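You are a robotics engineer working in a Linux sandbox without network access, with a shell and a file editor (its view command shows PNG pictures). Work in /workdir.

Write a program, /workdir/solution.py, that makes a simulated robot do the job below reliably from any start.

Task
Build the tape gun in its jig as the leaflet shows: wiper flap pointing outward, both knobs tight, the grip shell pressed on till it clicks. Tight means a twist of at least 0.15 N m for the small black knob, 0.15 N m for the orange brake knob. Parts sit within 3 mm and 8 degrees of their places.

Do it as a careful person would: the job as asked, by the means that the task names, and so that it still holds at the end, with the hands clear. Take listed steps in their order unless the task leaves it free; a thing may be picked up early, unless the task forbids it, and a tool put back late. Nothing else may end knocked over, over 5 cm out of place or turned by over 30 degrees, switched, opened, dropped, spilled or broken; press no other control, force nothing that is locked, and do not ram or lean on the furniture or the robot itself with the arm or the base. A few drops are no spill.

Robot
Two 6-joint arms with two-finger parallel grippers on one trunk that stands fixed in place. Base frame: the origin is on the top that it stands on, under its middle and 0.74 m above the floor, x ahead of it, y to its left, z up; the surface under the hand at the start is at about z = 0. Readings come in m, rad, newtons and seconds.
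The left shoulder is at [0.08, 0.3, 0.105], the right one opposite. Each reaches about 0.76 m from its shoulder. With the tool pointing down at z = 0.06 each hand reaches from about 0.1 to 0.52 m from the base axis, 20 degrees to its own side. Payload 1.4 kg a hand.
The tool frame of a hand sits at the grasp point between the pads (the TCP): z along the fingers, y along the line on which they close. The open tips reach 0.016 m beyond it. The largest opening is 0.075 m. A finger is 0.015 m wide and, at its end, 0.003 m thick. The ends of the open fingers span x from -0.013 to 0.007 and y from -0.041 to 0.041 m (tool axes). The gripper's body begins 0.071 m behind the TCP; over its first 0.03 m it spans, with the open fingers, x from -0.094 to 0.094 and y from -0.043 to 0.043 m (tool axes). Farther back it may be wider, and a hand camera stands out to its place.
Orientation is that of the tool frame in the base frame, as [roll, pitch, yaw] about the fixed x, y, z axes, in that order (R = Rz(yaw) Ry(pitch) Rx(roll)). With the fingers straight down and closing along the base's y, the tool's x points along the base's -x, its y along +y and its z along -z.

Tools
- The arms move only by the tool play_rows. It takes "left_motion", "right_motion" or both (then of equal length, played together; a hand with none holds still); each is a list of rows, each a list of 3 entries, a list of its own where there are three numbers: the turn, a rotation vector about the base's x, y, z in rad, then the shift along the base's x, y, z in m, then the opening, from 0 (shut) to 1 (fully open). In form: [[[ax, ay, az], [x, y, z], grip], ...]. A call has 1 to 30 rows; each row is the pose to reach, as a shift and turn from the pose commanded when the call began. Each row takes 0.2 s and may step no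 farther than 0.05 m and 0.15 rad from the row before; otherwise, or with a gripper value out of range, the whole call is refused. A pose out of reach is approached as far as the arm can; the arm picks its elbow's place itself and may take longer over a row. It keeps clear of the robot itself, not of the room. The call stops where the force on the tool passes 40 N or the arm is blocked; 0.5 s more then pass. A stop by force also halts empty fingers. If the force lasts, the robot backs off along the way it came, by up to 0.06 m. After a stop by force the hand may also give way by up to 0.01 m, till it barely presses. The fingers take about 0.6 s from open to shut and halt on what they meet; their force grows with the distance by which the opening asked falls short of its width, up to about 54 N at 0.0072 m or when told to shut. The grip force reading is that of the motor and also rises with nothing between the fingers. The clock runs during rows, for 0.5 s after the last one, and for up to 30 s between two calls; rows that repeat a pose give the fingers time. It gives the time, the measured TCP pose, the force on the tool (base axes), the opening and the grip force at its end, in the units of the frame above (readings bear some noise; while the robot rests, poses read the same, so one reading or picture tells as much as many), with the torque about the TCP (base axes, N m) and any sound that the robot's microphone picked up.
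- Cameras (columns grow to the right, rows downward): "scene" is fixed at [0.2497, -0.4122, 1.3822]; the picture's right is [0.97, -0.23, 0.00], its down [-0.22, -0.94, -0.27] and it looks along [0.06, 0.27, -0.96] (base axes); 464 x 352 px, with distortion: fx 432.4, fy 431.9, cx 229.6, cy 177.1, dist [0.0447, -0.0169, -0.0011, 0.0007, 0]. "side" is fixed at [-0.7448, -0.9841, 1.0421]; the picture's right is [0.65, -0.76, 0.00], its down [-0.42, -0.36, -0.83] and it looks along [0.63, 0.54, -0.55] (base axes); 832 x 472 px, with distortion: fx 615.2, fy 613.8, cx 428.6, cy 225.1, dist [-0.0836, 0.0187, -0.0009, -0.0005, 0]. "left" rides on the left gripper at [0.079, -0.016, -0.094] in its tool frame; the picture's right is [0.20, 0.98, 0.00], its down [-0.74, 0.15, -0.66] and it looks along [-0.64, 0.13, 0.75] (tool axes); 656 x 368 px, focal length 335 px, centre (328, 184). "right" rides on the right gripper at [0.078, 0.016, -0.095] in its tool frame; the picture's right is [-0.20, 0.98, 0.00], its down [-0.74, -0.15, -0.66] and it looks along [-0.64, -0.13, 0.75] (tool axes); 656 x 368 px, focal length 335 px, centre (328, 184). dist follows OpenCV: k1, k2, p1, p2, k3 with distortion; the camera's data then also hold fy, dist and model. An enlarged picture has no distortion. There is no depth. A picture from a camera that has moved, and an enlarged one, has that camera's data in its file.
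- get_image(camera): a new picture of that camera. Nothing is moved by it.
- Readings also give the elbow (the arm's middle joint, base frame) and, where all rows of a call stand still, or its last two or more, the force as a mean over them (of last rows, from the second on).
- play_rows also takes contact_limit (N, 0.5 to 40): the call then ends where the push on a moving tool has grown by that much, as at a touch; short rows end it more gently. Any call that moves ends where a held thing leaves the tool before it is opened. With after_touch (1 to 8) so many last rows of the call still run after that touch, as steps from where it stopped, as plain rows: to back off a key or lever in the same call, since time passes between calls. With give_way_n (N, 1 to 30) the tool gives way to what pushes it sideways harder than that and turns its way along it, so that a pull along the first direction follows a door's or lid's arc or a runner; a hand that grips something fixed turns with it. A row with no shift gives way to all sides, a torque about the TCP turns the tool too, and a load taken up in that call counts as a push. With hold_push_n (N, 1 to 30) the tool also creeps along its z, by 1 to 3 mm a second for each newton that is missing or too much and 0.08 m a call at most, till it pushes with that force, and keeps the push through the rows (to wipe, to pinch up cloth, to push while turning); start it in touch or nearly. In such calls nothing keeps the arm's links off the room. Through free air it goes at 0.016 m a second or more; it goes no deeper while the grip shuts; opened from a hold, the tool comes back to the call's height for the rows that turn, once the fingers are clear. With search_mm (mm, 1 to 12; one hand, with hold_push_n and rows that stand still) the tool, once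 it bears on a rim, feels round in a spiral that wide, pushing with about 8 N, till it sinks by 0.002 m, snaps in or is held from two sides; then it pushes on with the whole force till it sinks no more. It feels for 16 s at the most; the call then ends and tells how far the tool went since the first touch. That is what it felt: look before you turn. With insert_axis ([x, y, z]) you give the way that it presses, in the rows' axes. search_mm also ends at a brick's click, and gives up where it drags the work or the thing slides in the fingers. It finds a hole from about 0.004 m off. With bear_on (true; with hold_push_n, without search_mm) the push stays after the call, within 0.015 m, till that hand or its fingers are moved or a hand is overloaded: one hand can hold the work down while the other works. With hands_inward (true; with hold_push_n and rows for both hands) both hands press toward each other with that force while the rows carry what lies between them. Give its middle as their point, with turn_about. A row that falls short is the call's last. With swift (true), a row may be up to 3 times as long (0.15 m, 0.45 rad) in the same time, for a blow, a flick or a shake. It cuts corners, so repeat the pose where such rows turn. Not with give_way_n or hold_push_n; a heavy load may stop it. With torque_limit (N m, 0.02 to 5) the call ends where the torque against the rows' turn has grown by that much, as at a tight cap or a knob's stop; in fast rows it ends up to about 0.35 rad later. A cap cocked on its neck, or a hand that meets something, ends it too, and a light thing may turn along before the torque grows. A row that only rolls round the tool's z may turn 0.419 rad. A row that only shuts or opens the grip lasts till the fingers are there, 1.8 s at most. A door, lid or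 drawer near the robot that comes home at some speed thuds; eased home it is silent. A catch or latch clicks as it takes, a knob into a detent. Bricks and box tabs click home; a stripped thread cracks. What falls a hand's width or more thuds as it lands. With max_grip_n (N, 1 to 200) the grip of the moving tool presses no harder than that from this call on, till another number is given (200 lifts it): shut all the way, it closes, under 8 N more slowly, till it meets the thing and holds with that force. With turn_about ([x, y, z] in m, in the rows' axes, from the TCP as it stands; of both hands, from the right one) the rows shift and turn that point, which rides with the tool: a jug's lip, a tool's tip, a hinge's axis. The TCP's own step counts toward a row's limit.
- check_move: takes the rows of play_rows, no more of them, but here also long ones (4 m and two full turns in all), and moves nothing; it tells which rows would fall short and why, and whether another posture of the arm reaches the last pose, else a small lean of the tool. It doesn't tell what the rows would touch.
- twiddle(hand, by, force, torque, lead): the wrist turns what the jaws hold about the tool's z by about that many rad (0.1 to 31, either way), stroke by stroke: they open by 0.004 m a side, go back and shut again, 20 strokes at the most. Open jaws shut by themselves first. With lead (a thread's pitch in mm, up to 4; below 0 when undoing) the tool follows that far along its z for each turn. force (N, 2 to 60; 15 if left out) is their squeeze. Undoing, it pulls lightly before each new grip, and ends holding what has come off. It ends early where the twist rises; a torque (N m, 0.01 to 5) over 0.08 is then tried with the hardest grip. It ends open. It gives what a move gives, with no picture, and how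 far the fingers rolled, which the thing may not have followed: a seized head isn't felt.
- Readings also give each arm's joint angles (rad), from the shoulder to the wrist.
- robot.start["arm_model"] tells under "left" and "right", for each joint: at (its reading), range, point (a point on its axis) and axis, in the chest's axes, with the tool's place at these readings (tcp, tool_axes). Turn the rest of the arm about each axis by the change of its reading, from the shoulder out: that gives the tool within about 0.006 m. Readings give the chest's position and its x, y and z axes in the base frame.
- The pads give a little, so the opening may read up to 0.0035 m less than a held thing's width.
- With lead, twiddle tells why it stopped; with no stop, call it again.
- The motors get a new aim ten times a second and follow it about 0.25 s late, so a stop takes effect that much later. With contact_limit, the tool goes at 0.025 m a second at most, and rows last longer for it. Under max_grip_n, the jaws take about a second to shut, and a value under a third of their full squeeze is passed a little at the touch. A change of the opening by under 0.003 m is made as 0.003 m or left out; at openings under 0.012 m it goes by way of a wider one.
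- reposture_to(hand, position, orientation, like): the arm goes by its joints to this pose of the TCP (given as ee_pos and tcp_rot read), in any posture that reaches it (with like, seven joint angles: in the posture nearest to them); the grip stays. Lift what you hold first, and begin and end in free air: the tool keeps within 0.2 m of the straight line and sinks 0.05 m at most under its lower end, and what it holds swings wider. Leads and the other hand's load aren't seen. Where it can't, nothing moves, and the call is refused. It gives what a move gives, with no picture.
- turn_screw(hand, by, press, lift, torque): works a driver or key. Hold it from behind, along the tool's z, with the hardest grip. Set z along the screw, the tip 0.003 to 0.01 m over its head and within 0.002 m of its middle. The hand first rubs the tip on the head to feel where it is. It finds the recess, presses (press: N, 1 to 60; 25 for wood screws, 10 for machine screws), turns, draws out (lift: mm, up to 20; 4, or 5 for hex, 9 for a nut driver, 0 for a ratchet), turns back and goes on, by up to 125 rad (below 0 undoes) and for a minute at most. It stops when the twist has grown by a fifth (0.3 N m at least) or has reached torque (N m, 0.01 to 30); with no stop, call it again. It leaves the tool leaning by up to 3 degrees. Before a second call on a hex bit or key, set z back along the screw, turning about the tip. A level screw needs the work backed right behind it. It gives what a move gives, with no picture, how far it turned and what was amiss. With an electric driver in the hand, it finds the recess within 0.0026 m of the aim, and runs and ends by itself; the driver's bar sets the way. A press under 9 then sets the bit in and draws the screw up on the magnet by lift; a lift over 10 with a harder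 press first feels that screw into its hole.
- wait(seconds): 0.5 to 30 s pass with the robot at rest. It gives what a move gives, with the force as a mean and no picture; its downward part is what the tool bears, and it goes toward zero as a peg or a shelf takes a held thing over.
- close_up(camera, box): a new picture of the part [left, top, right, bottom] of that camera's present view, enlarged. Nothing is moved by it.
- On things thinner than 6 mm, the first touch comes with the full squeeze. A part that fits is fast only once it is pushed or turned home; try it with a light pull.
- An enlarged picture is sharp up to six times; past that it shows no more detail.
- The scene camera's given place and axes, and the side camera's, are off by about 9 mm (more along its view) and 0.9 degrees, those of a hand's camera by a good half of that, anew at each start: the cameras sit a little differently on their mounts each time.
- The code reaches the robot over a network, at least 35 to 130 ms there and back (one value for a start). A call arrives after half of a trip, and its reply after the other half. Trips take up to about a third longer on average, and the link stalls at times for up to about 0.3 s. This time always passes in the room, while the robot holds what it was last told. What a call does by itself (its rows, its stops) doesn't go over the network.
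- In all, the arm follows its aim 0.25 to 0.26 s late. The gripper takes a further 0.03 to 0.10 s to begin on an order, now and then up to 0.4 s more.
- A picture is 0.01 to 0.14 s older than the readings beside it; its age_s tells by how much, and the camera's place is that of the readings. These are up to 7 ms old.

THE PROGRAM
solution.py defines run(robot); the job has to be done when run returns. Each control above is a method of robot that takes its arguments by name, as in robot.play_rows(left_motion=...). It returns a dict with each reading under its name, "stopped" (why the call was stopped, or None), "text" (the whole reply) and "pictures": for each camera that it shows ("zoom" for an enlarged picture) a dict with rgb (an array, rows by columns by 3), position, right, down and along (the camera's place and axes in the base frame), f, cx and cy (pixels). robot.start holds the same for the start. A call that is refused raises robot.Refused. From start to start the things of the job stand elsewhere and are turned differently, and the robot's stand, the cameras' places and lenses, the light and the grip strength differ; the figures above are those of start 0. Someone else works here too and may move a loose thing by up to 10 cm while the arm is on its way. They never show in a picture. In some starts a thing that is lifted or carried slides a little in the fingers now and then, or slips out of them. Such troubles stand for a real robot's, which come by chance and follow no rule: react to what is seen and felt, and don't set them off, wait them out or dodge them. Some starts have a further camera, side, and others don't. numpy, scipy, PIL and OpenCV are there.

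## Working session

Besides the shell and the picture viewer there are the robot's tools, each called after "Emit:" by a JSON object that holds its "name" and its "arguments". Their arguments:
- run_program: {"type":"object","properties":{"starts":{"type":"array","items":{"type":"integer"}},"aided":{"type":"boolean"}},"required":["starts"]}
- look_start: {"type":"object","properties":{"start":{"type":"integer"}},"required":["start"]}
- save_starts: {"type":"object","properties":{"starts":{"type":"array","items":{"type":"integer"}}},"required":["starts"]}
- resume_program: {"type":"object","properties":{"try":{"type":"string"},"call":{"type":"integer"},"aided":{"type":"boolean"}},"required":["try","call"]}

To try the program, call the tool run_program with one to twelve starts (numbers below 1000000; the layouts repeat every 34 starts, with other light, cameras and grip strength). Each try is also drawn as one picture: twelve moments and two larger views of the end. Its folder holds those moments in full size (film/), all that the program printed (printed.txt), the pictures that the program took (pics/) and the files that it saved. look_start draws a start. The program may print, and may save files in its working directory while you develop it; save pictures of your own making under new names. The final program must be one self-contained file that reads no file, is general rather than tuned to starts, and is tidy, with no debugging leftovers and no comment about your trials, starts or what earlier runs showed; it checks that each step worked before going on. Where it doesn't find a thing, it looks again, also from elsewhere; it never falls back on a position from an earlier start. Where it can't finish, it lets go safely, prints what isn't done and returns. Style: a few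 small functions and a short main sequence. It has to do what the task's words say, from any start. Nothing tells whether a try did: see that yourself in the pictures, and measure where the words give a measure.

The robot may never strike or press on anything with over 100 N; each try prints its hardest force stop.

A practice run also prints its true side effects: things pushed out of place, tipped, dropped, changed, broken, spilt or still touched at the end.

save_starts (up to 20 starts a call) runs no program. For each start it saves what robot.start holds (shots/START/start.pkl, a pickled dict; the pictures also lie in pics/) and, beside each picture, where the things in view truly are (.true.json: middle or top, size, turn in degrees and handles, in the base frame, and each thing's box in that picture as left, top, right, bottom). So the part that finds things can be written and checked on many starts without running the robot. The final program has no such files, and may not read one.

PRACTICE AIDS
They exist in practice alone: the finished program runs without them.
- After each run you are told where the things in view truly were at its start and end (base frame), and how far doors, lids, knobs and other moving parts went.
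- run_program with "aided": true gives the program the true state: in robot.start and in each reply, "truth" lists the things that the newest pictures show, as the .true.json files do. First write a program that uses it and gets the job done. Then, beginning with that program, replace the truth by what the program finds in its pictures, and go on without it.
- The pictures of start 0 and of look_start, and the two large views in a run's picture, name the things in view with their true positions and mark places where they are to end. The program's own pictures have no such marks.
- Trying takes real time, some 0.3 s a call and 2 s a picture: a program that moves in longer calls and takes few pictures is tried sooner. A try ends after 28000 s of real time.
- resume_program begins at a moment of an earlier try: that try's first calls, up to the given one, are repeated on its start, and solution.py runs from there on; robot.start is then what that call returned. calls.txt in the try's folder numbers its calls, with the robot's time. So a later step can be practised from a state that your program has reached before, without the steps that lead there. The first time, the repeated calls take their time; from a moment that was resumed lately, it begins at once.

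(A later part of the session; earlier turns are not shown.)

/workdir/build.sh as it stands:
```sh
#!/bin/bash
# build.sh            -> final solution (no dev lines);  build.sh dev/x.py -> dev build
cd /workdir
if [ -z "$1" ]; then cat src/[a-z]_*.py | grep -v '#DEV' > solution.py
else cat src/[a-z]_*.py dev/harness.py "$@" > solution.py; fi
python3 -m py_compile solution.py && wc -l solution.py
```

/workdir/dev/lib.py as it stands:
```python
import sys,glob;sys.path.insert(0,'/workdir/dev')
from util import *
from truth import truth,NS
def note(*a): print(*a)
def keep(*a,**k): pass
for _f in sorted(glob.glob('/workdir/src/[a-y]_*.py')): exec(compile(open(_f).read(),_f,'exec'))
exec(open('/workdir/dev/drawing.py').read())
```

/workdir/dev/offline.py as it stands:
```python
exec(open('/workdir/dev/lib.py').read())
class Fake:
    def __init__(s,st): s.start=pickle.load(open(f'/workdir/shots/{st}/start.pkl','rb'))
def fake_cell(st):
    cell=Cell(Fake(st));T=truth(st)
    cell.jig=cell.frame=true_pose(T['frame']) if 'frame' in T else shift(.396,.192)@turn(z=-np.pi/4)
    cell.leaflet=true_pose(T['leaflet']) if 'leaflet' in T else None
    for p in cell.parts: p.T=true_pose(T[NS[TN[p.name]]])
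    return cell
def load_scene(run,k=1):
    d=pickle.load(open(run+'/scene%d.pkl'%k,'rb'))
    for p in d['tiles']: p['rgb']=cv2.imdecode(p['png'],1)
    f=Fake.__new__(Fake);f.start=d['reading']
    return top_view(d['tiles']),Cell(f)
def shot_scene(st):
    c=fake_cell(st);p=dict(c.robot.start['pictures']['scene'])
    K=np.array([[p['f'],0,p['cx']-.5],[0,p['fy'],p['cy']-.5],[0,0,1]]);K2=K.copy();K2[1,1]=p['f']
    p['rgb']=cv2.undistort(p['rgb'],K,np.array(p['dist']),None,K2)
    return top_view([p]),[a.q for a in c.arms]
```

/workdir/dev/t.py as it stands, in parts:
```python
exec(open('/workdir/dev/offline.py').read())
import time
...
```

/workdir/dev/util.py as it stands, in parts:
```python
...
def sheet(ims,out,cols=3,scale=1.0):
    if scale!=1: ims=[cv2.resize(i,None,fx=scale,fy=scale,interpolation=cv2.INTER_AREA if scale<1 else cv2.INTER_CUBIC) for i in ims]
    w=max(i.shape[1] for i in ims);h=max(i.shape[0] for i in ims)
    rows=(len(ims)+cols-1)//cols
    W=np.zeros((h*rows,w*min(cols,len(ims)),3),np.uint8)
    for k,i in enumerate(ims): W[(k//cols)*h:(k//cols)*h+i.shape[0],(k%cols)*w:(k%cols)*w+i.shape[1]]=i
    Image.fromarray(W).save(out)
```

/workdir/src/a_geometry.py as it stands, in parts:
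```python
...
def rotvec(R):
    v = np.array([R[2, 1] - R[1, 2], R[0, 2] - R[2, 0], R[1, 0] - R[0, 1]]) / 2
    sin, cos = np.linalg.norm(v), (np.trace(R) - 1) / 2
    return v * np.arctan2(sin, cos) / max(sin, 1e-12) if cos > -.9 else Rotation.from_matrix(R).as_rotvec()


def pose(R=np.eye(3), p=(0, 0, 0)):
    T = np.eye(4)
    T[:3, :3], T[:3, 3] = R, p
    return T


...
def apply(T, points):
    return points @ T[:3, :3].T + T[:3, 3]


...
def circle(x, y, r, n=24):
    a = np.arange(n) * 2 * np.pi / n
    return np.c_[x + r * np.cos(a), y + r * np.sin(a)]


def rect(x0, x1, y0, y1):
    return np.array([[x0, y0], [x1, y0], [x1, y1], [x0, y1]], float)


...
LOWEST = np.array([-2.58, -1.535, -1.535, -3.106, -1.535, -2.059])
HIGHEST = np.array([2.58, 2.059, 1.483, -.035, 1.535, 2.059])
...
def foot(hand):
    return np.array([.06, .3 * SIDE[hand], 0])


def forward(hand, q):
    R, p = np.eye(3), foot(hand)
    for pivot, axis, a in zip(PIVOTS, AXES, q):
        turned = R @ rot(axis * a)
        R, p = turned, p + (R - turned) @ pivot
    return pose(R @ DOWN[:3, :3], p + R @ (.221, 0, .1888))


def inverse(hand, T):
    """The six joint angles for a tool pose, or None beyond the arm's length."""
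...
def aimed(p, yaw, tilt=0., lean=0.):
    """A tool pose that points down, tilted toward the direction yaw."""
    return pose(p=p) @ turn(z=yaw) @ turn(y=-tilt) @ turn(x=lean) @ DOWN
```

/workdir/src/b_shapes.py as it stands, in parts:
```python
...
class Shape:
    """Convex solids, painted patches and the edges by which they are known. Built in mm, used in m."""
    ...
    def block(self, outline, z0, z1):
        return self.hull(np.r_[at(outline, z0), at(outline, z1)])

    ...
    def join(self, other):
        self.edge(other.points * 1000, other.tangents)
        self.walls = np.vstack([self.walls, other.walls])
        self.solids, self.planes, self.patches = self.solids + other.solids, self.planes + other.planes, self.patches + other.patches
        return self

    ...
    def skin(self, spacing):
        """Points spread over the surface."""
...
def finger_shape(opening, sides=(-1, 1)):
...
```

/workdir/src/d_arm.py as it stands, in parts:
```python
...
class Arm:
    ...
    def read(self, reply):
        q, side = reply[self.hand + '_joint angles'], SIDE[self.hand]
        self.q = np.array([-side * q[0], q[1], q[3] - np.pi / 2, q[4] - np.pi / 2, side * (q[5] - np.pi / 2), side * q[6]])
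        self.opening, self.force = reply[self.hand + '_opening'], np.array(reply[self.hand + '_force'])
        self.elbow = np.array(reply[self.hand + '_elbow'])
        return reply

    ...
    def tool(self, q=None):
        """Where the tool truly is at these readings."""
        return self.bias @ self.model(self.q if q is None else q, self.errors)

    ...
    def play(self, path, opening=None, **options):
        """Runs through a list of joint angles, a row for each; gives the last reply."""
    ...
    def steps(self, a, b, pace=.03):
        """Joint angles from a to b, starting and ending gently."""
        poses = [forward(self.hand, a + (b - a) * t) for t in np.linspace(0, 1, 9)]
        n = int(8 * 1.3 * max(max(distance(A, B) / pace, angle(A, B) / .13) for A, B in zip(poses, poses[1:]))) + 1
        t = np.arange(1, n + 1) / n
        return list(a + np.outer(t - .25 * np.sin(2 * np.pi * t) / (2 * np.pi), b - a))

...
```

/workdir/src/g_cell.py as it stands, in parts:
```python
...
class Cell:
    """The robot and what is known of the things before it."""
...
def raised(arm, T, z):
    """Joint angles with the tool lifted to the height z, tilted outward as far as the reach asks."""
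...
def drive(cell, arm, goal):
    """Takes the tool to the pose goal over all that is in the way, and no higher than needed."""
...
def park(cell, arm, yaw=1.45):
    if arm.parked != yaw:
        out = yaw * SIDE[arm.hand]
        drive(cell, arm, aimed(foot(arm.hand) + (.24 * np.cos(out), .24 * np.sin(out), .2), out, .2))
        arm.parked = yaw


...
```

Emit:
{"name": "run_program", "arguments": {"starts": [35,36,38,40,47,51,52,54,62,67]}}

```text
start 35: the program crashed; ended at 40 s after 27 calls; force stops 0; side effects: none; picture: runs/025_start35/film.png
truly, at the start (base frame, m): pressure roller middle [0.165, 0.076, 0.025], turned 37.0 degrees; guide roller middle [0.44, 0.339, 0.025], turned 33.0 degrees; tape wiper middle [0.204, 0.0, 0.025], turned 94.0 degrees; roller cover middle [0.413, 0.24, 0.02], turned -90.0 degrees; tape hub middle [0.221, -0.097, 0.026], turned 104.0 degrees; small tape roll middle [0.509, -0.273, 0.024], turned 87.0 degrees; retaining disc middle [0.481, -0.102, 0.007], turned 69.0 degrees; small black knob middle [0.462, 0.047, 0.008], turned 114.0 degrees; orange brake knob middle [0.468, 0.11, 0.008], turned 55.0 degrees; grip shell middle [0.406, -0.218, 0.008], turned 114.0 degrees; tape gun frame middle [0.344, 0.016, 0.053], turned 0.0 degrees; tape gun leaflet middle [0.653, 0.126, 0.133], turned -96.0 degrees
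truly, at the end (base frame, m): pressure roller middle [0.163, 0.148, 0.014], turned -49.0 degrees; guide roller middle [0.44, 0.339, 0.025], turned 33.0 degrees; tape wiper middle [0.204, 0.0, 0.025], turned 94.0 degrees; roller cover middle [0.413, 0.24, 0.02], turned -90.0 degrees; tape hub middle [0.221, -0.097, 0.026], turned 104.0 degrees; small tape roll middle [0.509, -0.273, 0.024], turned 87.0 degrees; retaining disc middle [0.481, -0.102, 0.007], turned 69.0 degrees; small black knob middle [0.462, 0.047, 0.008], turned 114.0 degrees; orange brake knob middle [0.468, 0.11, 0.008], turned 55.0 degrees; grip shell middle [0.406, -0.218, 0.008], turned 114.0 degrees; tape gun frame middle [0.344, 0.016, 0.053], turned 0.0 degrees
Traceback (most recent call last):
  File "solution.py", line 1332, in run
    calibrate(cell,arm);note(arm.hand,mm(arm.errors))
    ~~~~~~~~~^^^^^^^^^^
  File "solution.py", line 973, in calibrate
    travel(cell, arm, T)
    ~~~~~~^^^^^^^^^^^^^^
  File "solution.py", line 912, in travel
    drive(cell, arm, goal)
    ~~~~~^^^^^^^^^^^^^^^^^
  File "solution.py", line 897, in drive
    raise Trouble('the %s arm was held up on its way' % arm.hand)
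<run_path>.Trouble: the left arm was held up on its way

start 36: the program ran to its end; ended at 160 s after 90 calls; force stops 0; side effects: none; picture: runs/025_start36/film.png
truly, at the start (base frame, m): pressure roller middle [0.455, 0.1, 0.025], turned -100.0 degrees; guide roller middle [0.523, -0.301, 0.025], turned 2.0 degrees; tape wiper middle [0.49, -0.196, 0.025], turned 39.0 degrees; roller cover middle [0.413, -0.06, 0.02], turned -90.0 degrees; tape hub middle [0.539, -0.558, 0.026], turned -120.0 degrees; small tape roll middle [0.145, -0.512, 0.024], turned 98.0 degrees; retaining disc middle [0.261, -0.475, 0.007], turned 122.0 degrees; small black knob middle [0.321, 0.035, 0.008], turned -146.0 degrees; orange brake knob middle [0.218, -0.372, 0.008], turned 89.0 degrees; grip shell middle [0.508, -0.387, 0.008], turned -11.0 degrees; tape gun frame middle [0.344, -0.284, 0.053], turned 0.0 degrees
truly, at the end (base frame, m): pressure roller middle [0.455, 0.1, 0.025], turned -100.0 degrees; guide roller middle [0.523, -0.301, 0.025], turned 2.0 degrees; tape wiper middle [0.49, -0.196, 0.025], turned 39.0 degrees; roller cover middle [0.413, -0.06, 0.02], turned -90.0 degrees; tape hub middle [0.539, -0.558, 0.026], turned -120.0 degrees; small tape roll middle [0.145, -0.512, 0.024], turned 98.0 degrees; retaining disc middle [0.254, -0.54, 0.007], turned 124.0 degrees; small black knob middle [0.321, 0.035, 0.008], turned -146.0 degrees; orange brake knob middle [0.218, -0.372, 0.008], turned 89.0 degrees; grip shell middle [0.508, -0.387, 0.008], turned -11.0 degrees; tape gun frame middle [0.344, -0.284, 0.053], turned 0.0 degrees; tape gun leaflet middle [0.699, -0.19, 0.133], turned -87.0 degrees
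10 153

start 38: the program ran to its end; ended at 156 s after 89 calls; force stops 0; side effects: none; picture: runs/025_start38/film.png
truly, at the start (base frame, m): pressure roller middle [0.226, 0.025, 0.025], turned 124.0 degrees; guide roller middle [0.158, 0.06, 0.025], turned -178.0 degrees; tape wiper middle [0.183, -0.104, 0.025], turned 19.0 degrees; roller cover middle [0.418, 0.037, 0.02], turned -91.0 degrees; tape hub middle [0.485, -0.056, 0.026], turned 127.0 degrees; small tape roll middle [0.162, -0.357, 0.024], turned 130.0 degrees; retaining disc middle [0.424, -0.328, 0.007], turned 179.0 degrees; small black knob middle [0.308, 0.122, 0.008], turned 31.0 degrees; orange brake knob middle [0.39, -0.439, 0.008], turned 141.0 degrees; grip shell middle [0.558, -0.441, 0.008], turned 156.0 degrees; tape gun frame middle [0.344, -0.184, 0.053], turned 0.0 degrees; tape gun leaflet middle [0.648, -0.106, 0.133], turned -94.0 degrees
truly, at the end (base frame, m): pressure roller middle [0.226, 0.025, 0.025], turned 124.0 degrees; guide roller middle [0.158, 0.06, 0.025], turned -178.0 degrees; tape wiper middle [0.183, -0.104, 0.025], turned 19.0 degrees; roller cover middle [0.418, 0.037, 0.02], turned -91.0 degrees; tape hub middle [0.485, -0.056, 0.026], turned 127.0 degrees; small tape roll middle [0.162, -0.357, 0.024], turned 130.0 degrees; retaining disc middle [0.424, -0.328, 0.007], turned 179.0 degrees; small black knob middle [0.308, 0.122, 0.008], turned 31.0 degrees; orange brake knob middle [0.39, -0.439, 0.008], turned 141.0 degrees; grip shell middle [0.558, -0.441, 0.008], turned 156.0 degrees; tape gun frame middle [0.344, -0.184, 0.053], turned 0.0 degrees; tape gun leaflet middle [0.648, -0.106, 0.133], turned -94.0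 degrees
9 147

start 40: the program ran to its end; ended at 188 s after 96 calls; force stops 0; side effects: none; picture: runs/025_start40/film.png
truly, at the start (base frame, m): pressure roller middle [0.114, 0.001, 0.025], turned 153.0 degrees; guide roller middle [0.537, -0.036, 0.025], turned -74.0 degrees; tape wiper middle [0.264, -0.03, 0.008], turned 162.0 degrees; roller cover middle [0.413, 0.04, 0.02], turned -90.0 degrees; tape hub middle [0.508, -0.125, 0.026], turned -43.0 degrees; small tape roll middle [0.31, -0.495, 0.024], turned 153.0 degrees; retaining disc middle [0.218, -0.43, 0.007], turned -17.0 degrees; small black knob middle [0.486, -0.051, 0.008], turned 63.0 degrees; orange brake knob middle [0.333, -0.017, 0.008], turned -109.0 degrees; grip shell middle [0.475, -0.449, 0.008], turned -132.0 degrees; tape gun frame middle [0.344, -0.184, 0.053], turned 0.0 degrees; tape gun leaflet middle [0.674, -0.243, 0.133], turned -88.0 degrees
truly, at the end (base frame, m): pressure roller middle [0.114, 0.001, 0.025], turned 153.0 degrees; guide roller middle [0.537, -0.036, 0.025], turned -74.0 degrees; tape wiper middle [0.264, -0.03, 0.008], turned 162.0 degrees; roller cover middle [0.413, 0.04, 0.02], turned -90.0 degrees; tape hub middle [0.508, -0.125, 0.026], turned -43.0 degrees; small tape roll middle [0.31, -0.495, 0.024], turned 153.0 degrees; retaining disc middle [0.218, -0.43, 0.007], turned -17.0 degrees; small black knob middle [0.486, -0.051, 0.008], turned 63.0 degrees; orange brake knob middle [0.333, -0.017, 0.008], turned -109.0 degrees; grip shell middle [0.475, -0.449, 0.008], turned -132.0 degrees; tape gun leaflet middle [0.674, -0.243, 0.133], turned -88.0 degrees; tape gun frame middle [0.344, -0.184, 0.053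], turned 0.0 degrees
10 172

start 47: the program ran to its end; ended at 187 s after 93 calls; force stops 0; side effects: none; picture: runs/025_start47/film.png
truly, at the start (base frame, m): pressure roller middle [0.306, 0.18, 0.025], turned -5.0 degrees; guide roller middle [0.438, 0.306, 0.025], turned -125.0 degrees; tape wiper middle [0.25, 0.253, 0.009], turned -178.0 degrees; roller cover middle [0.413, 0.24, 0.02], turned -90.0 degrees; tape hub middle [0.396, 0.166, 0.026], turned -94.0 degrees; small tape roll middle [0.21, -0.044, 0.024], turned 158.0 degrees; retaining disc middle [0.31, -0.231, 0.007], turned 76.0 degrees; small black knob middle [0.471, 0.045, 0.008], turned -172.0 degrees; orange brake knob middle [0.511, -0.022, 0.008], turned 39.0 degrees; grip shell middle [0.436, -0.174, 0.008], turned 139.0 degrees; tape gun frame middle [0.344, 0.016, 0.053], turned 0.0 degrees; tape gun leaflet middle [0.704, 0.04, 0.133], turned -91.0 degrees
truly, at the end (base frame, m): pressure roller middle [0.306, 0.18, 0.025], turned -5.0 degrees; guide roller middle [0.438, 0.306, 0.025], turned -125.0 degrees; tape wiper middle [0.25, 0.253, 0.009], turned -178.0 degrees; roller cover middle [0.413, 0.24, 0.02], turned -90.0 degrees; tape hub middle [0.396, 0.166, 0.026], turned -94.0 degrees; small tape roll middle [0.21, -0.044, 0.024], turned 158.0 degrees; retaining disc middle [0.31, -0.231, 0.007], turned 76.0 degrees; small black knob middle [0.471, 0.045, 0.008], turned -172.0 degrees; orange brake knob middle [0.511, -0.022, 0.008], turned 39.0 degrees; grip shell middle [0.436, -0.174, 0.008], turned 139.0 degrees; tape gun frame middle [0.344, 0.016, 0.053], turned 0.0 degrees; tape gun leaflet middle [0.704, 0.04, 0.133], turned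 -91.0 degrees
9 164

start 51: the program ran to its end; ended at 166 s after 93 calls; force stops 0; side effects: none; picture: runs/025_start51/film.png
truly, at the start (base frame, m): pressure roller middle [0.522, -0.007, 0.025], turned -6.0 degrees; guide roller middle [0.498, 0.042, 0.025], turned 2.0 degrees; tape wiper middle [0.303, 0.109, 0.025], turned -9.0 degrees; roller cover middle [0.413, 0.04, 0.02], turned -90.0 degrees; tape hub middle [0.304, -0.468, 0.026], turned 132.0 degrees; small tape roll middle [0.483, -0.384, 0.024], turned -134.0 degrees; retaining disc middle [0.343, -0.355, 0.007], turned 177.0 degrees; small black knob middle [0.259, 0.186, 0.008], turned 18.0 degrees; orange brake knob middle [0.279, -0.55, 0.008], turned 141.0 degrees; grip shell middle [0.493, -0.099, 0.008], turned 108.0 degrees; tape gun frame middle [0.344, -0.184, 0.053], turned 0.0 degrees; tape gun leaflet middle [0.671, -0.1, 0.133], turned -89.0 degrees
truly, at the end (base frame, m): pressure roller middle [0.522, -0.007, 0.025], turned -6.0 degrees; guide roller middle [0.498, 0.042, 0.025], turned 2.0 degrees; tape wiper middle [0.303, 0.109, 0.025], turned -9.0 degrees; roller cover middle [0.413, 0.04, 0.02], turned -90.0 degrees; tape hub middle [0.304, -0.468, 0.026], turned 132.0 degrees; small tape roll middle [0.483, -0.384, 0.024], turned -134.0 degrees; retaining disc middle [0.343, -0.355, 0.007], turned 177.0 degrees; small black knob middle [0.259, 0.186, 0.008], turned 18.0 degrees; orange brake knob middle [0.279, -0.55, 0.008], turned 141.0 degrees; grip shell middle [0.493, -0.099, 0.008], turned 108.0 degrees; tape gun frame middle [0.344, -0.184, 0.053], turned 0.0 degrees; tape gun leaflet middle [0.671, -0.1, 0.133], turned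 -89.0 degrees
10 156

start 52: the program ran to its end; ended at 161 s after 91 calls; force stops 0; side effects: none; picture: runs/025_start52/film.png
truly, at the start (base frame, m): pressure roller middle [0.15, 0.421, 0.025], turned -91.0 degrees; guide roller middle [0.496, 0.534, 0.025], turned -80.0 degrees; tape wiper middle [0.372, 0.528, 0.025], turned -130.0 degrees; roller cover middle [0.413, 0.44, 0.02], turned -90.0 degrees; tape hub middle [0.41, 0.021, 0.026], turned -4.0 degrees; small tape roll middle [0.426, -0.178, 0.024], turned 81.0 degrees; retaining disc middle [0.129, -0.038, 0.007], turned -31.0 degrees; small black knob middle [0.2, 0.295, 0.008], turned 53.0 degrees; orange brake knob middle [0.323, 0.011, 0.008], turned 160.0 degrees; grip shell middle [0.18, 0.074, 0.008], turned -89.0 degrees; tape gun frame middle [0.344, 0.216, 0.053], turned 0.0 degrees
truly, at the end (base frame, m): pressure roller middle [0.15, 0.421, 0.025], turned -91.0 degrees; guide roller middle [0.496, 0.534, 0.025], turned -80.0 degrees; tape wiper middle [0.372, 0.528, 0.025], turned -130.0 degrees; roller cover middle [0.413, 0.44, 0.02], turned -90.0 degrees; tape hub middle [0.41, 0.021, 0.026], turned -4.0 degrees; small tape roll middle [0.426, -0.178, 0.024], turned 81.0 degrees; retaining disc middle [0.129, -0.038, 0.007], turned -31.0 degrees; small black knob middle [0.2, 0.295, 0.008], turned 53.0 degrees; orange brake knob middle [0.323, 0.011, 0.008], turned 160.0 degrees; grip shell middle [0.18, 0.074, 0.008], turned -89.0 degrees; tape gun frame middle [0.344, 0.216, 0.053], turned 0.0 degrees
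10 157

start 54: the program ran to its end; ended at 184 s after 96 calls; force stops 0; side effects: none; picture: runs/025_start54/film.png
truly, at the start (base frame, m): pressure roller middle [0.334, 0.264, 0.025], turned -28.0 degrees; guide roller middle [0.552, 0.467, 0.025], turned -71.0 degrees; tape wiper middle [0.277, 0.366, 0.033], turned -84.0 degrees; roller cover middle [0.413, 0.34, 0.02], turned -90.0 degrees; tape hub middle [0.34, -0.266, 0.026], turned -128.0 degrees; small tape roll middle [0.459, -0.202, 0.024], turned -94.0 degrees; retaining disc middle [0.206, -0.079, 0.007], turned 81.0 degrees; small black knob middle [0.183, 0.377, 0.008], turned -21.0 degrees; orange brake knob middle [0.168, 0.005, 0.008], turned -52.0 degrees; grip shell middle [0.483, -0.03, 0.008], turned 147.0 degrees; tape gun frame middle [0.344, 0.116, 0.053], turned 0.0 degrees; tape gun leaflet middle [0.666, 0.088, 0.133], turned -92.0 degrees
truly, at the end (base frame, m): pressure roller middle [0.334, 0.264, 0.025], turned -28.0 degrees; guide roller middle [0.552, 0.467, 0.025], turned -71.0 degrees; tape wiper middle [0.277, 0.366, 0.033], turned -84.0 degrees; roller cover middle [0.413, 0.34, 0.02], turned -90.0 degrees; tape hub middle [0.34, -0.266, 0.026], turned -128.0 degrees; small tape roll middle [0.459, -0.202, 0.024], turned -94.0 degrees; retaining disc middle [0.206, -0.079, 0.007], turned 81.0 degrees; small black knob middle [0.237, 0.334, 0.008], turned -22.0 degrees; orange brake knob middle [0.168, 0.005, 0.008], turned -52.0 degrees; grip shell middle [0.483, -0.03, 0.008], turned 147.0 degrees; tape gun frame middle [0.344, 0.116, 0.053], turned 0.0 degrees; tape gun leaflet middle [0.666, 0.088, 0.133], turned -92.0 degrees
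10 170

start 62: the program ran to its end; ended at 202 s after 98 calls; force stops 0; side effects: none; picture: runs/025_start62/film.png
truly, at the start (base frame, m): pressure roller middle [0.31, 0.221, 0.025], turned -116.0 degrees; guide roller middle [0.411, 0.369, 0.025], turned 124.0 degrees; tape wiper middle [0.483, 0.029, 0.025], turned 127.0 degrees; roller cover middle [0.413, 0.14, 0.02], turned -90.0 degrees; tape hub middle [0.351, -0.244, 0.026], turned 66.0 degrees; small tape roll middle [0.41, -0.407, 0.024], turned 24.0 degrees; retaining disc middle [0.177, -0.029, 0.007], turned 127.0 degrees; small black knob middle [0.204, 0.04, 0.008], turned 24.0 degrees; orange brake knob middle [0.128, -0.214, 0.008], turned 7.0 degrees; grip shell middle [0.513, -0.18, 0.008], turned 51.0 degrees; tape gun frame middle [0.344, -0.084, 0.053], turned 0.0 degrees; tape gun leaflet middle [0.711, -0.067, 0.133], turned -88.0 degrees
truly, at the end (base frame, m): pressure roller middle [0.31, 0.221, 0.025], turned -116.0 degrees; guide roller middle [0.411, 0.369, 0.025], turned 124.0 degrees; tape wiper middle [0.483, 0.029, 0.025], turned 127.0 degrees; roller cover middle [0.413, 0.14, 0.02], turned -90.0 degrees; tape hub middle [0.351, -0.244, 0.026], turned 66.0 degrees; small tape roll middle [0.41, -0.407, 0.024], turned 24.0 degrees; retaining disc middle [0.177, -0.029, 0.007], turned 127.0 degrees; small black knob middle [0.204, 0.04, 0.008], turned 24.0 degrees; orange brake knob middle [0.128, -0.214, 0.008], turned 7.0 degrees; grip shell middle [0.513, -0.18, 0.008], turned 51.0 degrees; tape gun frame middle [0.344, -0.084, 0.053], turned 0.0 degrees; tape gun leaflet middle [0.711, -0.067, 0.133], turned -88.0 degrees
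10 180

start 67: the program ran to its end; ended at 147 s after 87 calls; force stops 0; side effects: none; picture: runs/025_start67/film.png
truly, at the start (base frame, m): pressure roller middle [0.167, 0.046, 0.025], turned -163.0 degrees; guide roller middle [0.511, -0.099, 0.025], turned 111.0 degrees; tape wiper middle [0.39, 0.036, 0.025], turned 153.0 degrees; roller cover middle [0.386, -0.054, 0.02], turned -87.0 degrees; tape hub middle [0.349, -0.432, 0.026], turned 76.0 degrees; small tape roll middle [0.597, -0.465, 0.024], turned 140.0 degrees; retaining disc middle [0.343, -0.522, 0.007], turned -63.0 degrees; small black knob middle [0.458, -0.205, 0.008], turned 119.0 degrees; orange brake knob middle [0.459, -0.422, 0.008], turned 110.0 degrees; grip shell middle [0.498, -0.288, 0.008], turned -9.0 degrees; tape gun frame middle [0.344, -0.284, 0.053], turned 0.0 degrees
truly, at the end (base frame, m): pressure roller middle [0.167, 0.046, 0.025], turned -163.0 degrees; guide roller middle [0.511, -0.099, 0.025], turned 111.0 degrees; tape wiper middle [0.39, 0.036, 0.025], turned 153.0 degrees; roller cover middle [0.386, -0.054, 0.02], turned -87.0 degrees; tape hub middle [0.349, -0.432, 0.026], turned 76.0 degrees; small tape roll middle [0.597, -0.465, 0.024], turned 140.0 degrees; retaining disc middle [0.343, -0.522, 0.007], turned -63.0 degrees; small black knob middle [0.458, -0.205, 0.008], turned 119.0 degrees; orange brake knob middle [0.459, -0.422, 0.008], turned 110.0 degrees; grip shell middle [0.498, -0.288, 0.008], turned -9.0 degrees; tape gun frame middle [0.344, -0.284, 0.053], turned 0.0 degrees; tape gun leaflet middle [0.638, -0.171, 0.133], turned -91.0 degrees
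10 143
```

```bash
cd /workdir; cat runs/025_start35/log.txt | cut -c1-200; grep -c . runs/025_start*/log.txt; grep -h 'lack\|not seen\|held\|stopped' runs/025_start*/log.txt | cut -c1-100 | head -30; grep -h 'left \[\|right \[' runs/025_start*/log.txt | cut -c1-200 | head -20;  python3 - <<'EOF'
import json
L=[json.loads(l) for l in open('/workdir/runs/025_start35/log.jsonl')]
print(L[-1]['r']['text'][-900:]);print(L[-1]['kw']['left_motion'][-1], L[-3]['r'].get('left_ee_pos'))
EOF
```

```text
[3] mount left 0.95 [ 0.8 -1.  -8.4  4.1 -2.9 -3.1]
[6] mount right 0.95 [-2.  -1.2  1.7 -2.5 -0.3 -2.4]
[18]    fit 1 jig share 0.78 n 1075 d [9.1 1.7 6.7]
[20]    fit 2 jig share 0.75 n 825 d [ 0.6 -0.7  0.5]
[22]    fit 3 jig share 0.71 n 1121 d [-1.   0.4 -0.1]
[24]    fit 4 jig share 0.79 n 1002 d [-0.8 -1.3  1.1]
[26]    fit 5 jig share 0.71 n 738 d [-0.3  0.4  0.1]
[26]    travel lack 422
runs/025_start35/log.txt:8
runs/025_start36/log.txt:27
runs/025_start38/log.txt:28
runs/025_start40/log.txt:28
runs/025_start47/log.txt:28
runs/025_start51/log.txt:28
runs/025_start52/log.txt:28
runs/025_start54/log.txt:26
runs/025_start62/log.txt:28
runs/025_start67/log.txt:26
[26]    travel lack 422
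[27]    travel lack 6
[29]    travel lack 1
[31]    travel lack 173
[57]    travel lack 262
[33]    travel lack 67
[56]    travel lack 303
[58]    travel lack 694
[24]    travel lack 155
[26]    travel lack 6
[43]    travel lack 8
[33]    travel lack 4
[58]    travel lack 183
[60]    travel lack 267
[43]    travel lack 20
[55]    travel lack 47
[34]    travel lack 239
[35]    travel lack 135
[48]    travel lack 8
[50]    travel lack 235
[27]    travel lack 83
[37] left [ -2.2   1.8   2.8  -1.9  -2.6 -10.   -0.1  -8.   -7.9   1.7   4.8  -9.    0.8  -0.6  -3.7   5.8  -7.   -0.5  -0.   -2.8  -1.3]
[59] right [  1.1  -5.    7.4   1.7   0.4  -0.2  20.1  -2.8  -3.7 -67.9 -70.1 -21.5 -12.4   4.7   3.7   4.3  -3.5  -0.5  -0.7  -2.1  -1.9]
[38] left [  1.7   0.9   3.2   1.9   3.5   3.6   4.   -5.6 -16.3   6.2  -3.2   1.6  -0.1   0.7  -5.9   9.9  -9.4   1.8  -0.2  -2.2  -1.1]
[61] right [ -1.2  -0.1   2.4   3.7  -1.4   0.4   2.2   4.4  -8.   -8.6   0.6  -9.4  -0.4  -2.3  -1.5  -4.6 -10.5   0.2  -0.6  -1.7  -0.7]
[37] left [ -1.    4.9  -3.4  -1.6   3.3   1.1   0.5  -9.5 -14.8 -53.9 -21.2 -60.  -10.7   0.1  -3.6  13.4  -9.7   7.5  -0.   -1.6  -1.6]
[58] right [  1.6  -3.9   1.8   0.2   1.1  -3.5   6.7  -3.4 -10.  -23.  -24.1  15.3  -4.6   1.   -0.1  -1.6  -1.7  -0.6  -0.7  -2.4  -0.9]
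[36] left [ -5.5  -2.1  -6.5  -0.1   3.7  -1.3  11.8   2.4 -15.4  11.3 -37.6 -59.6   3.6  -0.2  -5.2   8.5 -10.8   2.   -0.3  -1.8  -0.9]
[59] right [  1.8  -0.6  -1.    4.6  -7.    4.4  -2.4   3.9 -19.1  30.2   3.6  15.5   6.9  -2.2  -6.3  -8.2 -13.6   3.1  -0.3  -1.6  -0.8]
[37] left [ -2.9  -5.   -5.   -1.5   7.1  -0.2  11.8  -0.8  -9.  -24.6 -49.  -10.4  -1.6   1.8  -5.9   6.1 -23.9   6.1   0.1  -2.   -0.7]
[60] right [  3.5   1.2  -5.7   2.1  -4.2   0.2  11.    8.5 -11.3 -34.2 -31.3  13.3  -6.1   0.1  -0.   -0.3 -15.9  -0.1  -0.2  -1.8  -1.2]
[36] left [ -5.4   5.4  -1.4  -2.2   0.5   0.9   4.1  -6.2 -18.4  15.1  -7.9   7.    2.1   1.1  -2.4   2.3   0.8   0.2  -0.7  -1.3  -0.7]
[59] right [ -2.7  -2.6   5.9  -4.4  -6.7   0.6  -7.  -19.  -17.8  17.7  17.4  13.8   1.4  -1.4  -7.8 -18.2  -1.1  -1.7  -0.2  -2.   -1. ]
[36] left [ -7.   -1.5  10.4  -5.9  -7.7   2.9  -6.4   7.4  -8.7 -31.2  16.3  35.9  -3.5   1.4  -1.7   3.8 -19.2   0.4  -0.4  -1.   -0.9]
[60] right [  1.5  -0.1   2.4  -3.8  -3.6   0.7  -1.5  -8.3 -19.  -15.   14.8 -20.5  -3.7  -3.   -2.7  -9.6  -2.3  -3.5  -0.2  -1.5  -0.8]
[37] left [  4.2   4.5 -12.5   3.6   8.    3.1  -4.7  -4.4 -18.1  -0.9  24.6  20.2  -0.5   0.3  -4.    8.2 -10.8  -1.1  -0.2  -1.1  -0.2]
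[60] right [  3.7  -4.9  10.9  -0.5  -4.3  -3.3   2.1  -0.2  -5.3   8.6 -11.2 -19.1   4.6  -0.7  -2.3  -4.9 -10.6   3.7  -0.4  -1.2  -0.6]
[35] left [ -3.1   1.  -12.3  -2.5  -2.8  -5.6  -0.9  -7.  -18.7 -33.5 -17.2  41.3  -8.7   3.   -4.6  11.   -8.6   6.2   0.2  -1.7  -0.8]
[57] right [  0.2   1.9   3.9  -2.9  -4.    0.9   9.1  -1.  -21.7 -23.5 -23.9 -21.6  -4.8   0.9  -1.9  -1.9  -7.3   0.1  -0.3  -0.5  -0.2]
time_s: 39.9
left_ee_pos: [0.1041, 0.0, 0.1323]
left_tcp_rot: [-3.109, 0.404, -3.029]
left_force: [0.8, -2.7, 1.4]
left_moment: [0.03, 0.02, 0.04]
left_opening: 0.075
left_grasp_force: 0.1
left_joint angles: [1.506, 0.093, 0.0, 1.682, 1.349, 1.974, 1.607]
left_elbow: [0.0631, 0.2561, 0.3683]
left hand out of reach, approached as far as the arm can: row 8 (row 8: the arm would meet the robot's body; short by 0.021 m and 0.052 rad)
right_ee_pos: [0.0894, -0.5424, 0.2072]
right_tcp_rot: [-3.141, 0.227, 1.689]
right_force: [0.5, 0.2, 0.3]
right_moment: [-0.01, 0.02, -0.01]
right_opening: 0.075
right_grasp_force: 0.1
right_joint angles: [-1.449, -0.096, 0.0, 1.569, 1.442, 1.573, 0.002]
right_elbow: [0.0591, -0.2949, 0.3679]
left joints allow a turn about the tool's z of: [0.0, -0.349]
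chest position: [0.0002, 0.0, 0.105]
chest axes: [[1.0, 0.0, 0.0], [0.0, 1.0, 0.0], [0.0, 0.0, 1.0]]
[[0.1729402469217041, -0.19693833849748654, -0.7923654013148269], [-0.16188666201269056, 0.21267071529140563, -0.008561961378388161], 1.0] [0.2156, -0.0865, 0.1162]
```

View /workdir/runs/025_start35/film.png

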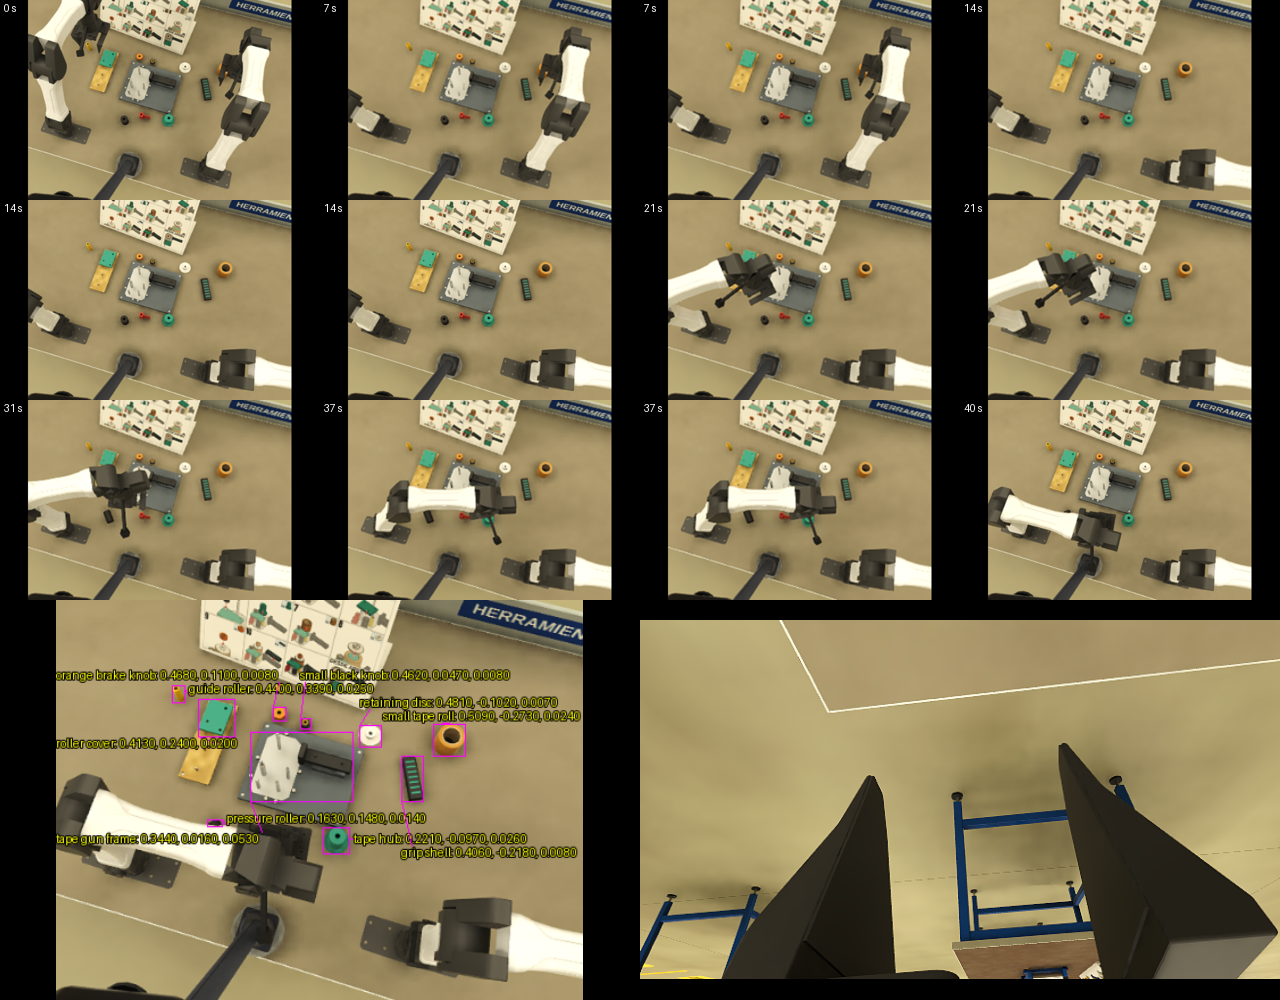

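```bash
cd /workdir; cat > dev/x6.py <<'EOF'
def run(robot):
    cell=Cell(robot)
    for arm in cell.arms:
        arm.play(arm.steps(arm.aim,raised(arm,arm.tool(),.19)));park(cell,arm)
    arm=cell.arms[0];drive(cell,arm,aimed((.28,.15,.14),-.6,.1))
    rng=np.random.default_rng(0);out=[];S=forward('left',arm.aim)
    while len(out)<500:
        p=np.array([rng.uniform(.03,.26),rng.uniform(-.3,.5),rng.uniform(.02,.16)]);d=p-foot('left')
        if min(np.linalg.norm(p[:2]-c) for c in ([0,0],[.06,.3],[.06,-.3]))>.2: continue
        T=aimed(p,np.arctan2(d[1],d[0])+rng.uniform(-2,2),rng.uniform(-.5,.8))
        q=inverse('left',T)
        if q is None or min((q-LOWEST).min(),(HIGHEST-q).min())<.04: continue
        rows=[]
        for t in .5,.8,1:
            U=forward('left',arm.aim+(q-arm.aim)*t);rows.append([rotvec(U[:3,:3]@S[:3,:3].T).tolist(),(U[:3,3]-S[:3,3]).tolist(),1.])
        r=robot.check_move(left_motion=rows);out.append((T,q,{k:v for k,v in r.items() if k!='pictures'}))
    _pickle.dump((out,arm.aim,cell.arms[1].q),open('probe.pkl','wb'))
EOF
./build.sh dev/x6.py
```

```text
1337 solution.py
```

Emit:
{"name": "run_program", "arguments": {"starts": [10], "aided": true}}

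```text
start 10: the program ran to its end; ended at 57 s after 505 calls; force stops 0; side effects: none; picture: runs/026_start10/film.png
truly, at the start (base frame, m): pressure roller middle [0.463, 0.324, 0.025], turned -163.0 degrees; guide roller middle [0.126, 0.015, 0.025], turned 43.0 degrees; tape wiper middle [0.453, 0.156, 0.025], turned -135.0 degrees; roller cover middle [0.329, 0.194, 0.019], turned -91.0 degrees; tape hub middle [0.432, 0.045, 0.026], turned 23.0 degrees; small tape roll middle [0.429, -0.188, 0.024], turned -99.0 degrees; retaining disc middle [0.21, -0.217, 0.007], turned 167.0 degrees; small black knob middle [0.128, 0.061, 0.008], turned 51.0 degrees; orange brake knob middle [0.467, -0.258, 0.008], turned -146.0 degrees; grip shell middle [0.467, -0.371, 0.008], turned 141.0 degrees; tape gun frame middle [0.294, -0.034, 0.053], turned 0.0 degrees; tape gun leaflet middle [0.629, -0.045, 0.133], turned -93.0 degrees
truly, at the end (base frame, m): pressure roller middle [0.463, 0.324, 0.025], turned -163.0 degrees; guide roller middle [0.126, 0.015, 0.025], turned 43.0 degrees; tape wiper middle [0.453, 0.156, 0.025], turned -135.0 degrees; roller cover middle [0.329, 0.194, 0.019], turned -91.0 degrees; tape hub middle [0.432, 0.045, 0.026], turned 23.0 degrees; small tape roll middle [0.429, -0.188, 0.024], turned -99.0 degrees; retaining disc middle [0.21, -0.217, 0.007], turned 167.0 degrees; small black knob middle [0.128, 0.061, 0.008], turned 51.0 degrees; orange brake knob middle [0.467, -0.258, 0.008], turned -146.0 degrees; grip shell middle [0.467, -0.371, 0.008], turned 141.0 degrees; tape gun frame middle [0.294, -0.034, 0.053], turned 0.0 degrees; tape gun leaflet middle [0.629, -0.045, 0.133], turned -93.0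 degrees
```

```bash
cd /workdir; python3 - <<'EOF'
exec(open('/workdir/dev/offline.py').read())
import re,collections
out,q0,q1=pickle.load(open(sorted(glob.glob('runs/*_start10/probe.pkl'))[-1],'rb'))
C=collections.Counter(re.sub(r'[-\d.]+','#',r['text'])[:260] for T,q,r in out)
for k,v in C.most_common(8): print(v,k)
print([r for T,q,r in out if 'meet' in r['text']][0])
EOF
```

```text
357 every row is in reach
64 left hand would fall short: row # (row #: the arm would meet the robot's body; short by # m and # rad; no clear posture reaches the last pose from here; it does with the tool turned by [#, #, #] rad about the base axes)
29 left hand would fall short: row #, # (row #: the arm would meet the robot's body; short by # m and # rad; no clear posture reaches the last pose from here)
29 left hand would fall short: row # (row #: the arm would meet the robot's body; short by # m and # rad; no clear posture reaches the last pose from here)
8 left hand would fall short: row # (row #: joint # at its end (# is at the shoulder); short by # m and # rad; another posture of the arm reaches the last pose)
7 left hand would fall short: row #, # (row #: the arm would meet the robot's body; short by # m and # rad; no clear posture reaches the last pose from here; it does with the tool turned by [#, #, #] rad about the base axes)
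3 left hand would fall short: row # (row #: the arm would meet the robot's body; short by # m and # rad; another posture of the arm reaches the last pose)
1 left hand would fall short: row # (row #: joint # at its end (# is at the shoulder); short by # m and # rad; no clear posture reaches the last pose from here; it does with the tool turned by [#, #, #] rad about the base axes)
{'stopped': None, 'text': "left hand would fall short: row 2, 3 (row 2: the arm would meet the robot's body; short by 0.026 m and 0.157 rad; no clear posture reaches the last pose from here; it does with the tool turned by [0.035, 0.419, -0.314] rad about the base axes)", 'left hand would fall short': "row 2, 3 (row 2: the arm would meet the robot's body; short by 0.026 m and 0.157 rad; no clear posture reaches the last pose from here; it does with the tool turned by [0.035, 0.419, -0.314] rad about the base axes)", 'truth': [{'name': 'pressure roller', 'centre': [0.463, 0.324, 0.025], 'size': [0.03, 0.03, 0.05], 'yaw': -163.0, 'tilt': 0, 'foot_top_z': [0.0, 0.05]}, {'name': 'guide roller', 'centre': [0.126, 0.015, 0.025], 'size': [0.015, 0.015, 0.05], 'yaw': 43.0, 'tilt': 0, 'foot_top_z': [0.0, 0.05]}, {'name': 'tape wiper', 'centre': [0.453, 0.156, 0.025], 'size': [0.044, 0.016, 0.05], 'yaw': -135.0, 'tilt': 0, 'foot_top_z': [0.0, 0.05]}, {'name': 'roller cover', 'centre': [0.329, 0.194, 0.019], 'size': [0.056, 0.076, 0.008], 'yaw': -91.0, 'tilt': 10, 'foot_top_z': [0.008, 0.03]}, {'name': 'tape hub', 'centre': [0.432, 0.045, 0.026], 'size': [0.054, 0.054, 0.052], 'yaw': 23.0, 'tilt': 0, 'foot_top_z': [0.0, 0.052]}, {'name': 'small tape roll', 'centre': [0.429, -0.188, 0.024], 'size': [0.058, 0.058, 0.048], 'yaw': -99.0, 'tilt': 0, 'foot_top_z': [0.0, 0.048]}, {'name': 'retaining disc', 'centre':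 [0.21, -0.217, 0.007], 'size': [0.052, 0.052, 0.013], 'yaw': 167.0, 'tilt': 0, 'foot_top_z': [0.0, 0.013]}, {'name': 'small black knob', 'centre': [0.128, 0.061, 0.008], 'size': [0.023, 0.023, 0.016], 'yaw': 51.0, 'tilt': 0, 'foot_top_z': [0.0, 0.016]}, {'name': 'orange brake knob', 'centre': [0.467, -0.258, 0.008], 'size': [0.029, 0.029, 0.016], 'yaw': -146.0, 'tilt': 0, 'foot_top_z': [0.0, 0.016]}, {'name': 'grip shell', 'centre': [0.467, -0.371, 0.008], 'size': [0.03, 0.1, 0.016], 'yaw': 141.0, 'tilt': 0, 'foot_top_z': [0.0, 0.016]}, {'name': 'tape gun frame', 'centre': [0.294, -0.034, 0.053], 'size': [0.148, 0.2, 0.082], 'yaw': 0.0, 'tilt': 0, 'foot_top_z': [0.012, 0.094]}, {'name': 'tape gun leaflet', 'centre': [0.629, -0.045, 0.133], 'size': [0.42, 0.193, 0.265], 'yaw': -93.0, 'tilt': 0, 'foot_top_z': [0.0, 0.265]}]}
```

```bash
cd /workdir; cat > dev/guard.py <<'EOF'
exec(open('/workdir/dev/offline.py').read())
out,q0,q1=pickle.load(open('runs/026_start10/probe.pkl','rb'))
R=[]
for T,q,r in out:
    bad="meet" in r['text']
    if 'joint' in r['text'] and not bad: continue
    cam=apply(T,np.array([.088,-.018,-.107]));fing=apply(T,finger_shape(.075).skin(.01));palm=apply(T,Shape().block(rect(-94,10,-50,50),-215,-68).skin(.015))
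    d=lambda P,c:np.linalg.norm(np.atleast_2d(P)[:,:2]-c,axis=1).min()
    wr=apply(T,np.array([-.044,0,-.24]))
    R.append((bad,d(cam,(0,0)),d(fing,(0,0)),d(palm,(0,0)),d(wr,(0,0)),d(cam,(.06,.3)),d(fing,(.06,.3)),d(palm,(.06,.3)),cam[2],T[2,3],q[1],q[2],q[0]))
R=np.array(R)*1000
np.set_printoptions(precision=0)
for name,sel in ('pole',R[:,1]<R[:,5]),('foot',R[:,1]>=R[:,5]):
    S=R[sel];c=1 if name=='pole' else 5
    key=np.min(S[:,c:c+3]-[20,0,0],axis=1);o=np.argsort(key);S=S[o];key=key[o]
    print(name,''.join('X' if b else '.' for b in S[:,0]))
    first=np.where(S[:,0]==0)[0];last=np.where(S[:,0]>0)[0]
    print('nearest ok');print(S[first[:6]]);print('farthest bad');print(S[last[-8:]])
EOF
python3 dev/guard.py
```

```text
pole XX.XXXXXXX.X.XXXX....XXXX.XXXXX..X.X.X......X.XXX..X.................................................................X...................................X........X.......X...........
nearest ok
[[    0.   194.     2.     4.    80.   238.   179.   192.   191.    93.   -98.   460. -1611.]
 [    0.   103.     3.     7.    70.   227.   204.   211.   255.   145.    70.   114. -1545.]
 [    0.   151.     3.    15.    65.   161.   203.   203.   260.   149.    13.   154. -1575.]
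 [    0.    56.    67.     6.    37.   360.   275.   287.   180.   139.   241.   -59. -1588.]
 [    0.   183.    18.     6.    46.   195.   179.   189.   231.   120.   -27.   309. -1687.]
 [    0.    26.    93.    96.   172.   325.   290.   299.   147.    29.   496.    50. -1342.]]
farthest bad
[[ 1000.   194.    29.    33.   194.   226.   229.   191.    77.    59.   -78.   681. -1266.]
 [ 1000.   134.    29.    40.   117.   213.   153.   166.   227.   105.  -160.   525. -2045.]
 [ 1000.   113.    29.    41.    92.   225.   161.   158.   106.    38.  -173.   749. -1606.]
 [ 1000.    77.    34.    31.   103.   256.   170.   181.   152.    52.   -86.   619. -1455.]
 [ 1000.   138.   163.    88.   143.   440.   410.   377.    68.    32.   665.  -226. -1515.]
 [ 1000.   197.   122.   125.   175.   502.   418.   430.   105.    53.   903.  -764. -1637.]
 [ 1000.   154.   242.   143.   167.   444.   495.   407.   158.   133.   747.  -698. -1492.]
 [ 1000.   242.   151.   164.   235.   543.   417.   425.   196.    67.   894.  -711. -1396.]]
foot XXXXXXX.XXXXXXX.XXXXXXXX.X.XXXXXXXX.XX.XX.XXXXXXX.XXXX......XXXXX..X.XX..XXX.X...X.X.X.X...XXXXXX.XXXX...XX.....X.X.X..XX..X...X...XX.XX..X..X...X.....X......X...................X.......X.X.X............X.......X........................................................................X.X.......X..............
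nearest ok
[[    0.   266.   338.   257.   297.    59.    46.     2.   157.   115. -1161.   852.  1171.]
 [    0.   223.   265.   196.   250.    85.    45.     6.   115.    86. -1015.   975.  -672.]
 [    0.   342.   402.   307.   344.    76.    99.     7.   132.   111.  -949.   927.   928.]
 [    0.   249.   299.   225.   277.    57.    46.     7.   171.   141. -1134.   763.    34.]
 [    0.   261.   190.   201.   265.    47.    96.    10.   178.   141.  -905.   755.  -946.]
 [    0.   344.   376.   298.   348.    83.    77.    14.   175.   147.  -878.   729.  1002.]]
farthest bad
[[ 1000.   260.    88.   100.   214.   169.    84.    95.    80.    33.  -406.   950. -1281.]
 [ 1000.   199.    91.   102.   180.   187.    86.    98.    80.    29.  -442.   981. -1966.]
 [ 1000.   461.   391.   396.   453.   170.    86.    93.   127.    47.  -481.   906.  1550.]
 [ 1000.   486.   398.   410.   463.   203.    93.   105.    86.    43.  -377.   900.  1141.]
 [ 1000.   192.    18.    18.   166.   115.   194.   108.    98.    61.  -497.   953. -1650.]
 [ 1000.   188.     9.    10.   126.   147.   202.   149.   169.   107.  -245.   544. -1525.]
 [ 1000.   157.    35.    10.     3.   149.   201.   213.   205.    83.   150.   316. -1769.]
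 [ 1000.   155.     5.    16.   126.   153.   243.   160.   133.    90.  -295.   701. -1547.]]
```

```bash
cd /workdir; cat > dev/guard.py <<'EOF'
exec(open('/workdir/dev/offline.py').read())
out,q0,q1=pickle.load(open('runs/026_start10/probe.pkl','rb'))
fs=finger_shape(.075).skin(.01);ps=Shape().block(rect(-84,0,-40,40),-215,-68).skin(.012)
D=[("meet" in r['text'],T,q,r['text']) for T,q,r in out if 'meet' in r['text'] or 'every' in r['text']]
np.set_printoptions(precision=0)
print('ok ones with something within 45 mm of the pole axis: lowest z of such points')
Z=[]
for bad,T,q,t in D:
    P=apply(T,np.vstack([fs,ps,[.088,-.018,-.107]]));near=np.linalg.norm(P[:,:2],axis=1)<.05
    if near.any() and 'another' not in t: Z.append((P[near,2].min()*1000,bad))
Z.sort();print(' '.join('%d%s'%(z,'X' if b else '') for z,b in Z))
T=pose(Rotation.from_euler('xyz',[-3.109,.404,-3.029]).as_matrix(),[.1041,0,.1323]);print(apply(T,np.array([.078,-.016,-.095]))*1000,T[:3,:3]*100)
s=pickle.load(open('shots/0/start.pkl','rb'))['pictures']['side'];im=s['rgb'].copy()
for z in np.arange(0,1,.1):
    v=np.array([0,0,z])-s['position'];u=np.array([v@s['right'],v@s['down']])/(v@s['along'])*s['f']+(s['cx'],s['cy']);cv2.circle(im,tuple(u.astype(int).tolist()),2,(255,0,0),-1)
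sheet([im[:400,200:650]],'view/a.png',1,2)
EOF
python3 dev/guard.py
```

```text
ok ones with something within 45 mm of the pole axis: lowest z of such points
10X 15X 39X 40X 41X 42X 46X 47X 48X 50X 50X 50X 52X 59X 64X 64X 65X 67X 68X 70 70X 72X 73X 75X 82 94X 100X 103X 106X 108 113X 114 114X 116X 117 117 121 122X 122X 126 127X 128 129 131 133X 138 140 146 148 150 150 157 157 159 160 163 163 164 166 166 179 183 192 193 194 194 210 211 217 231 239 284 308
[ -3. -25. 189.] [[-91. -10.  39.]
 [-10.  99.   1.]
 [-39.  -3. -92.]]
```

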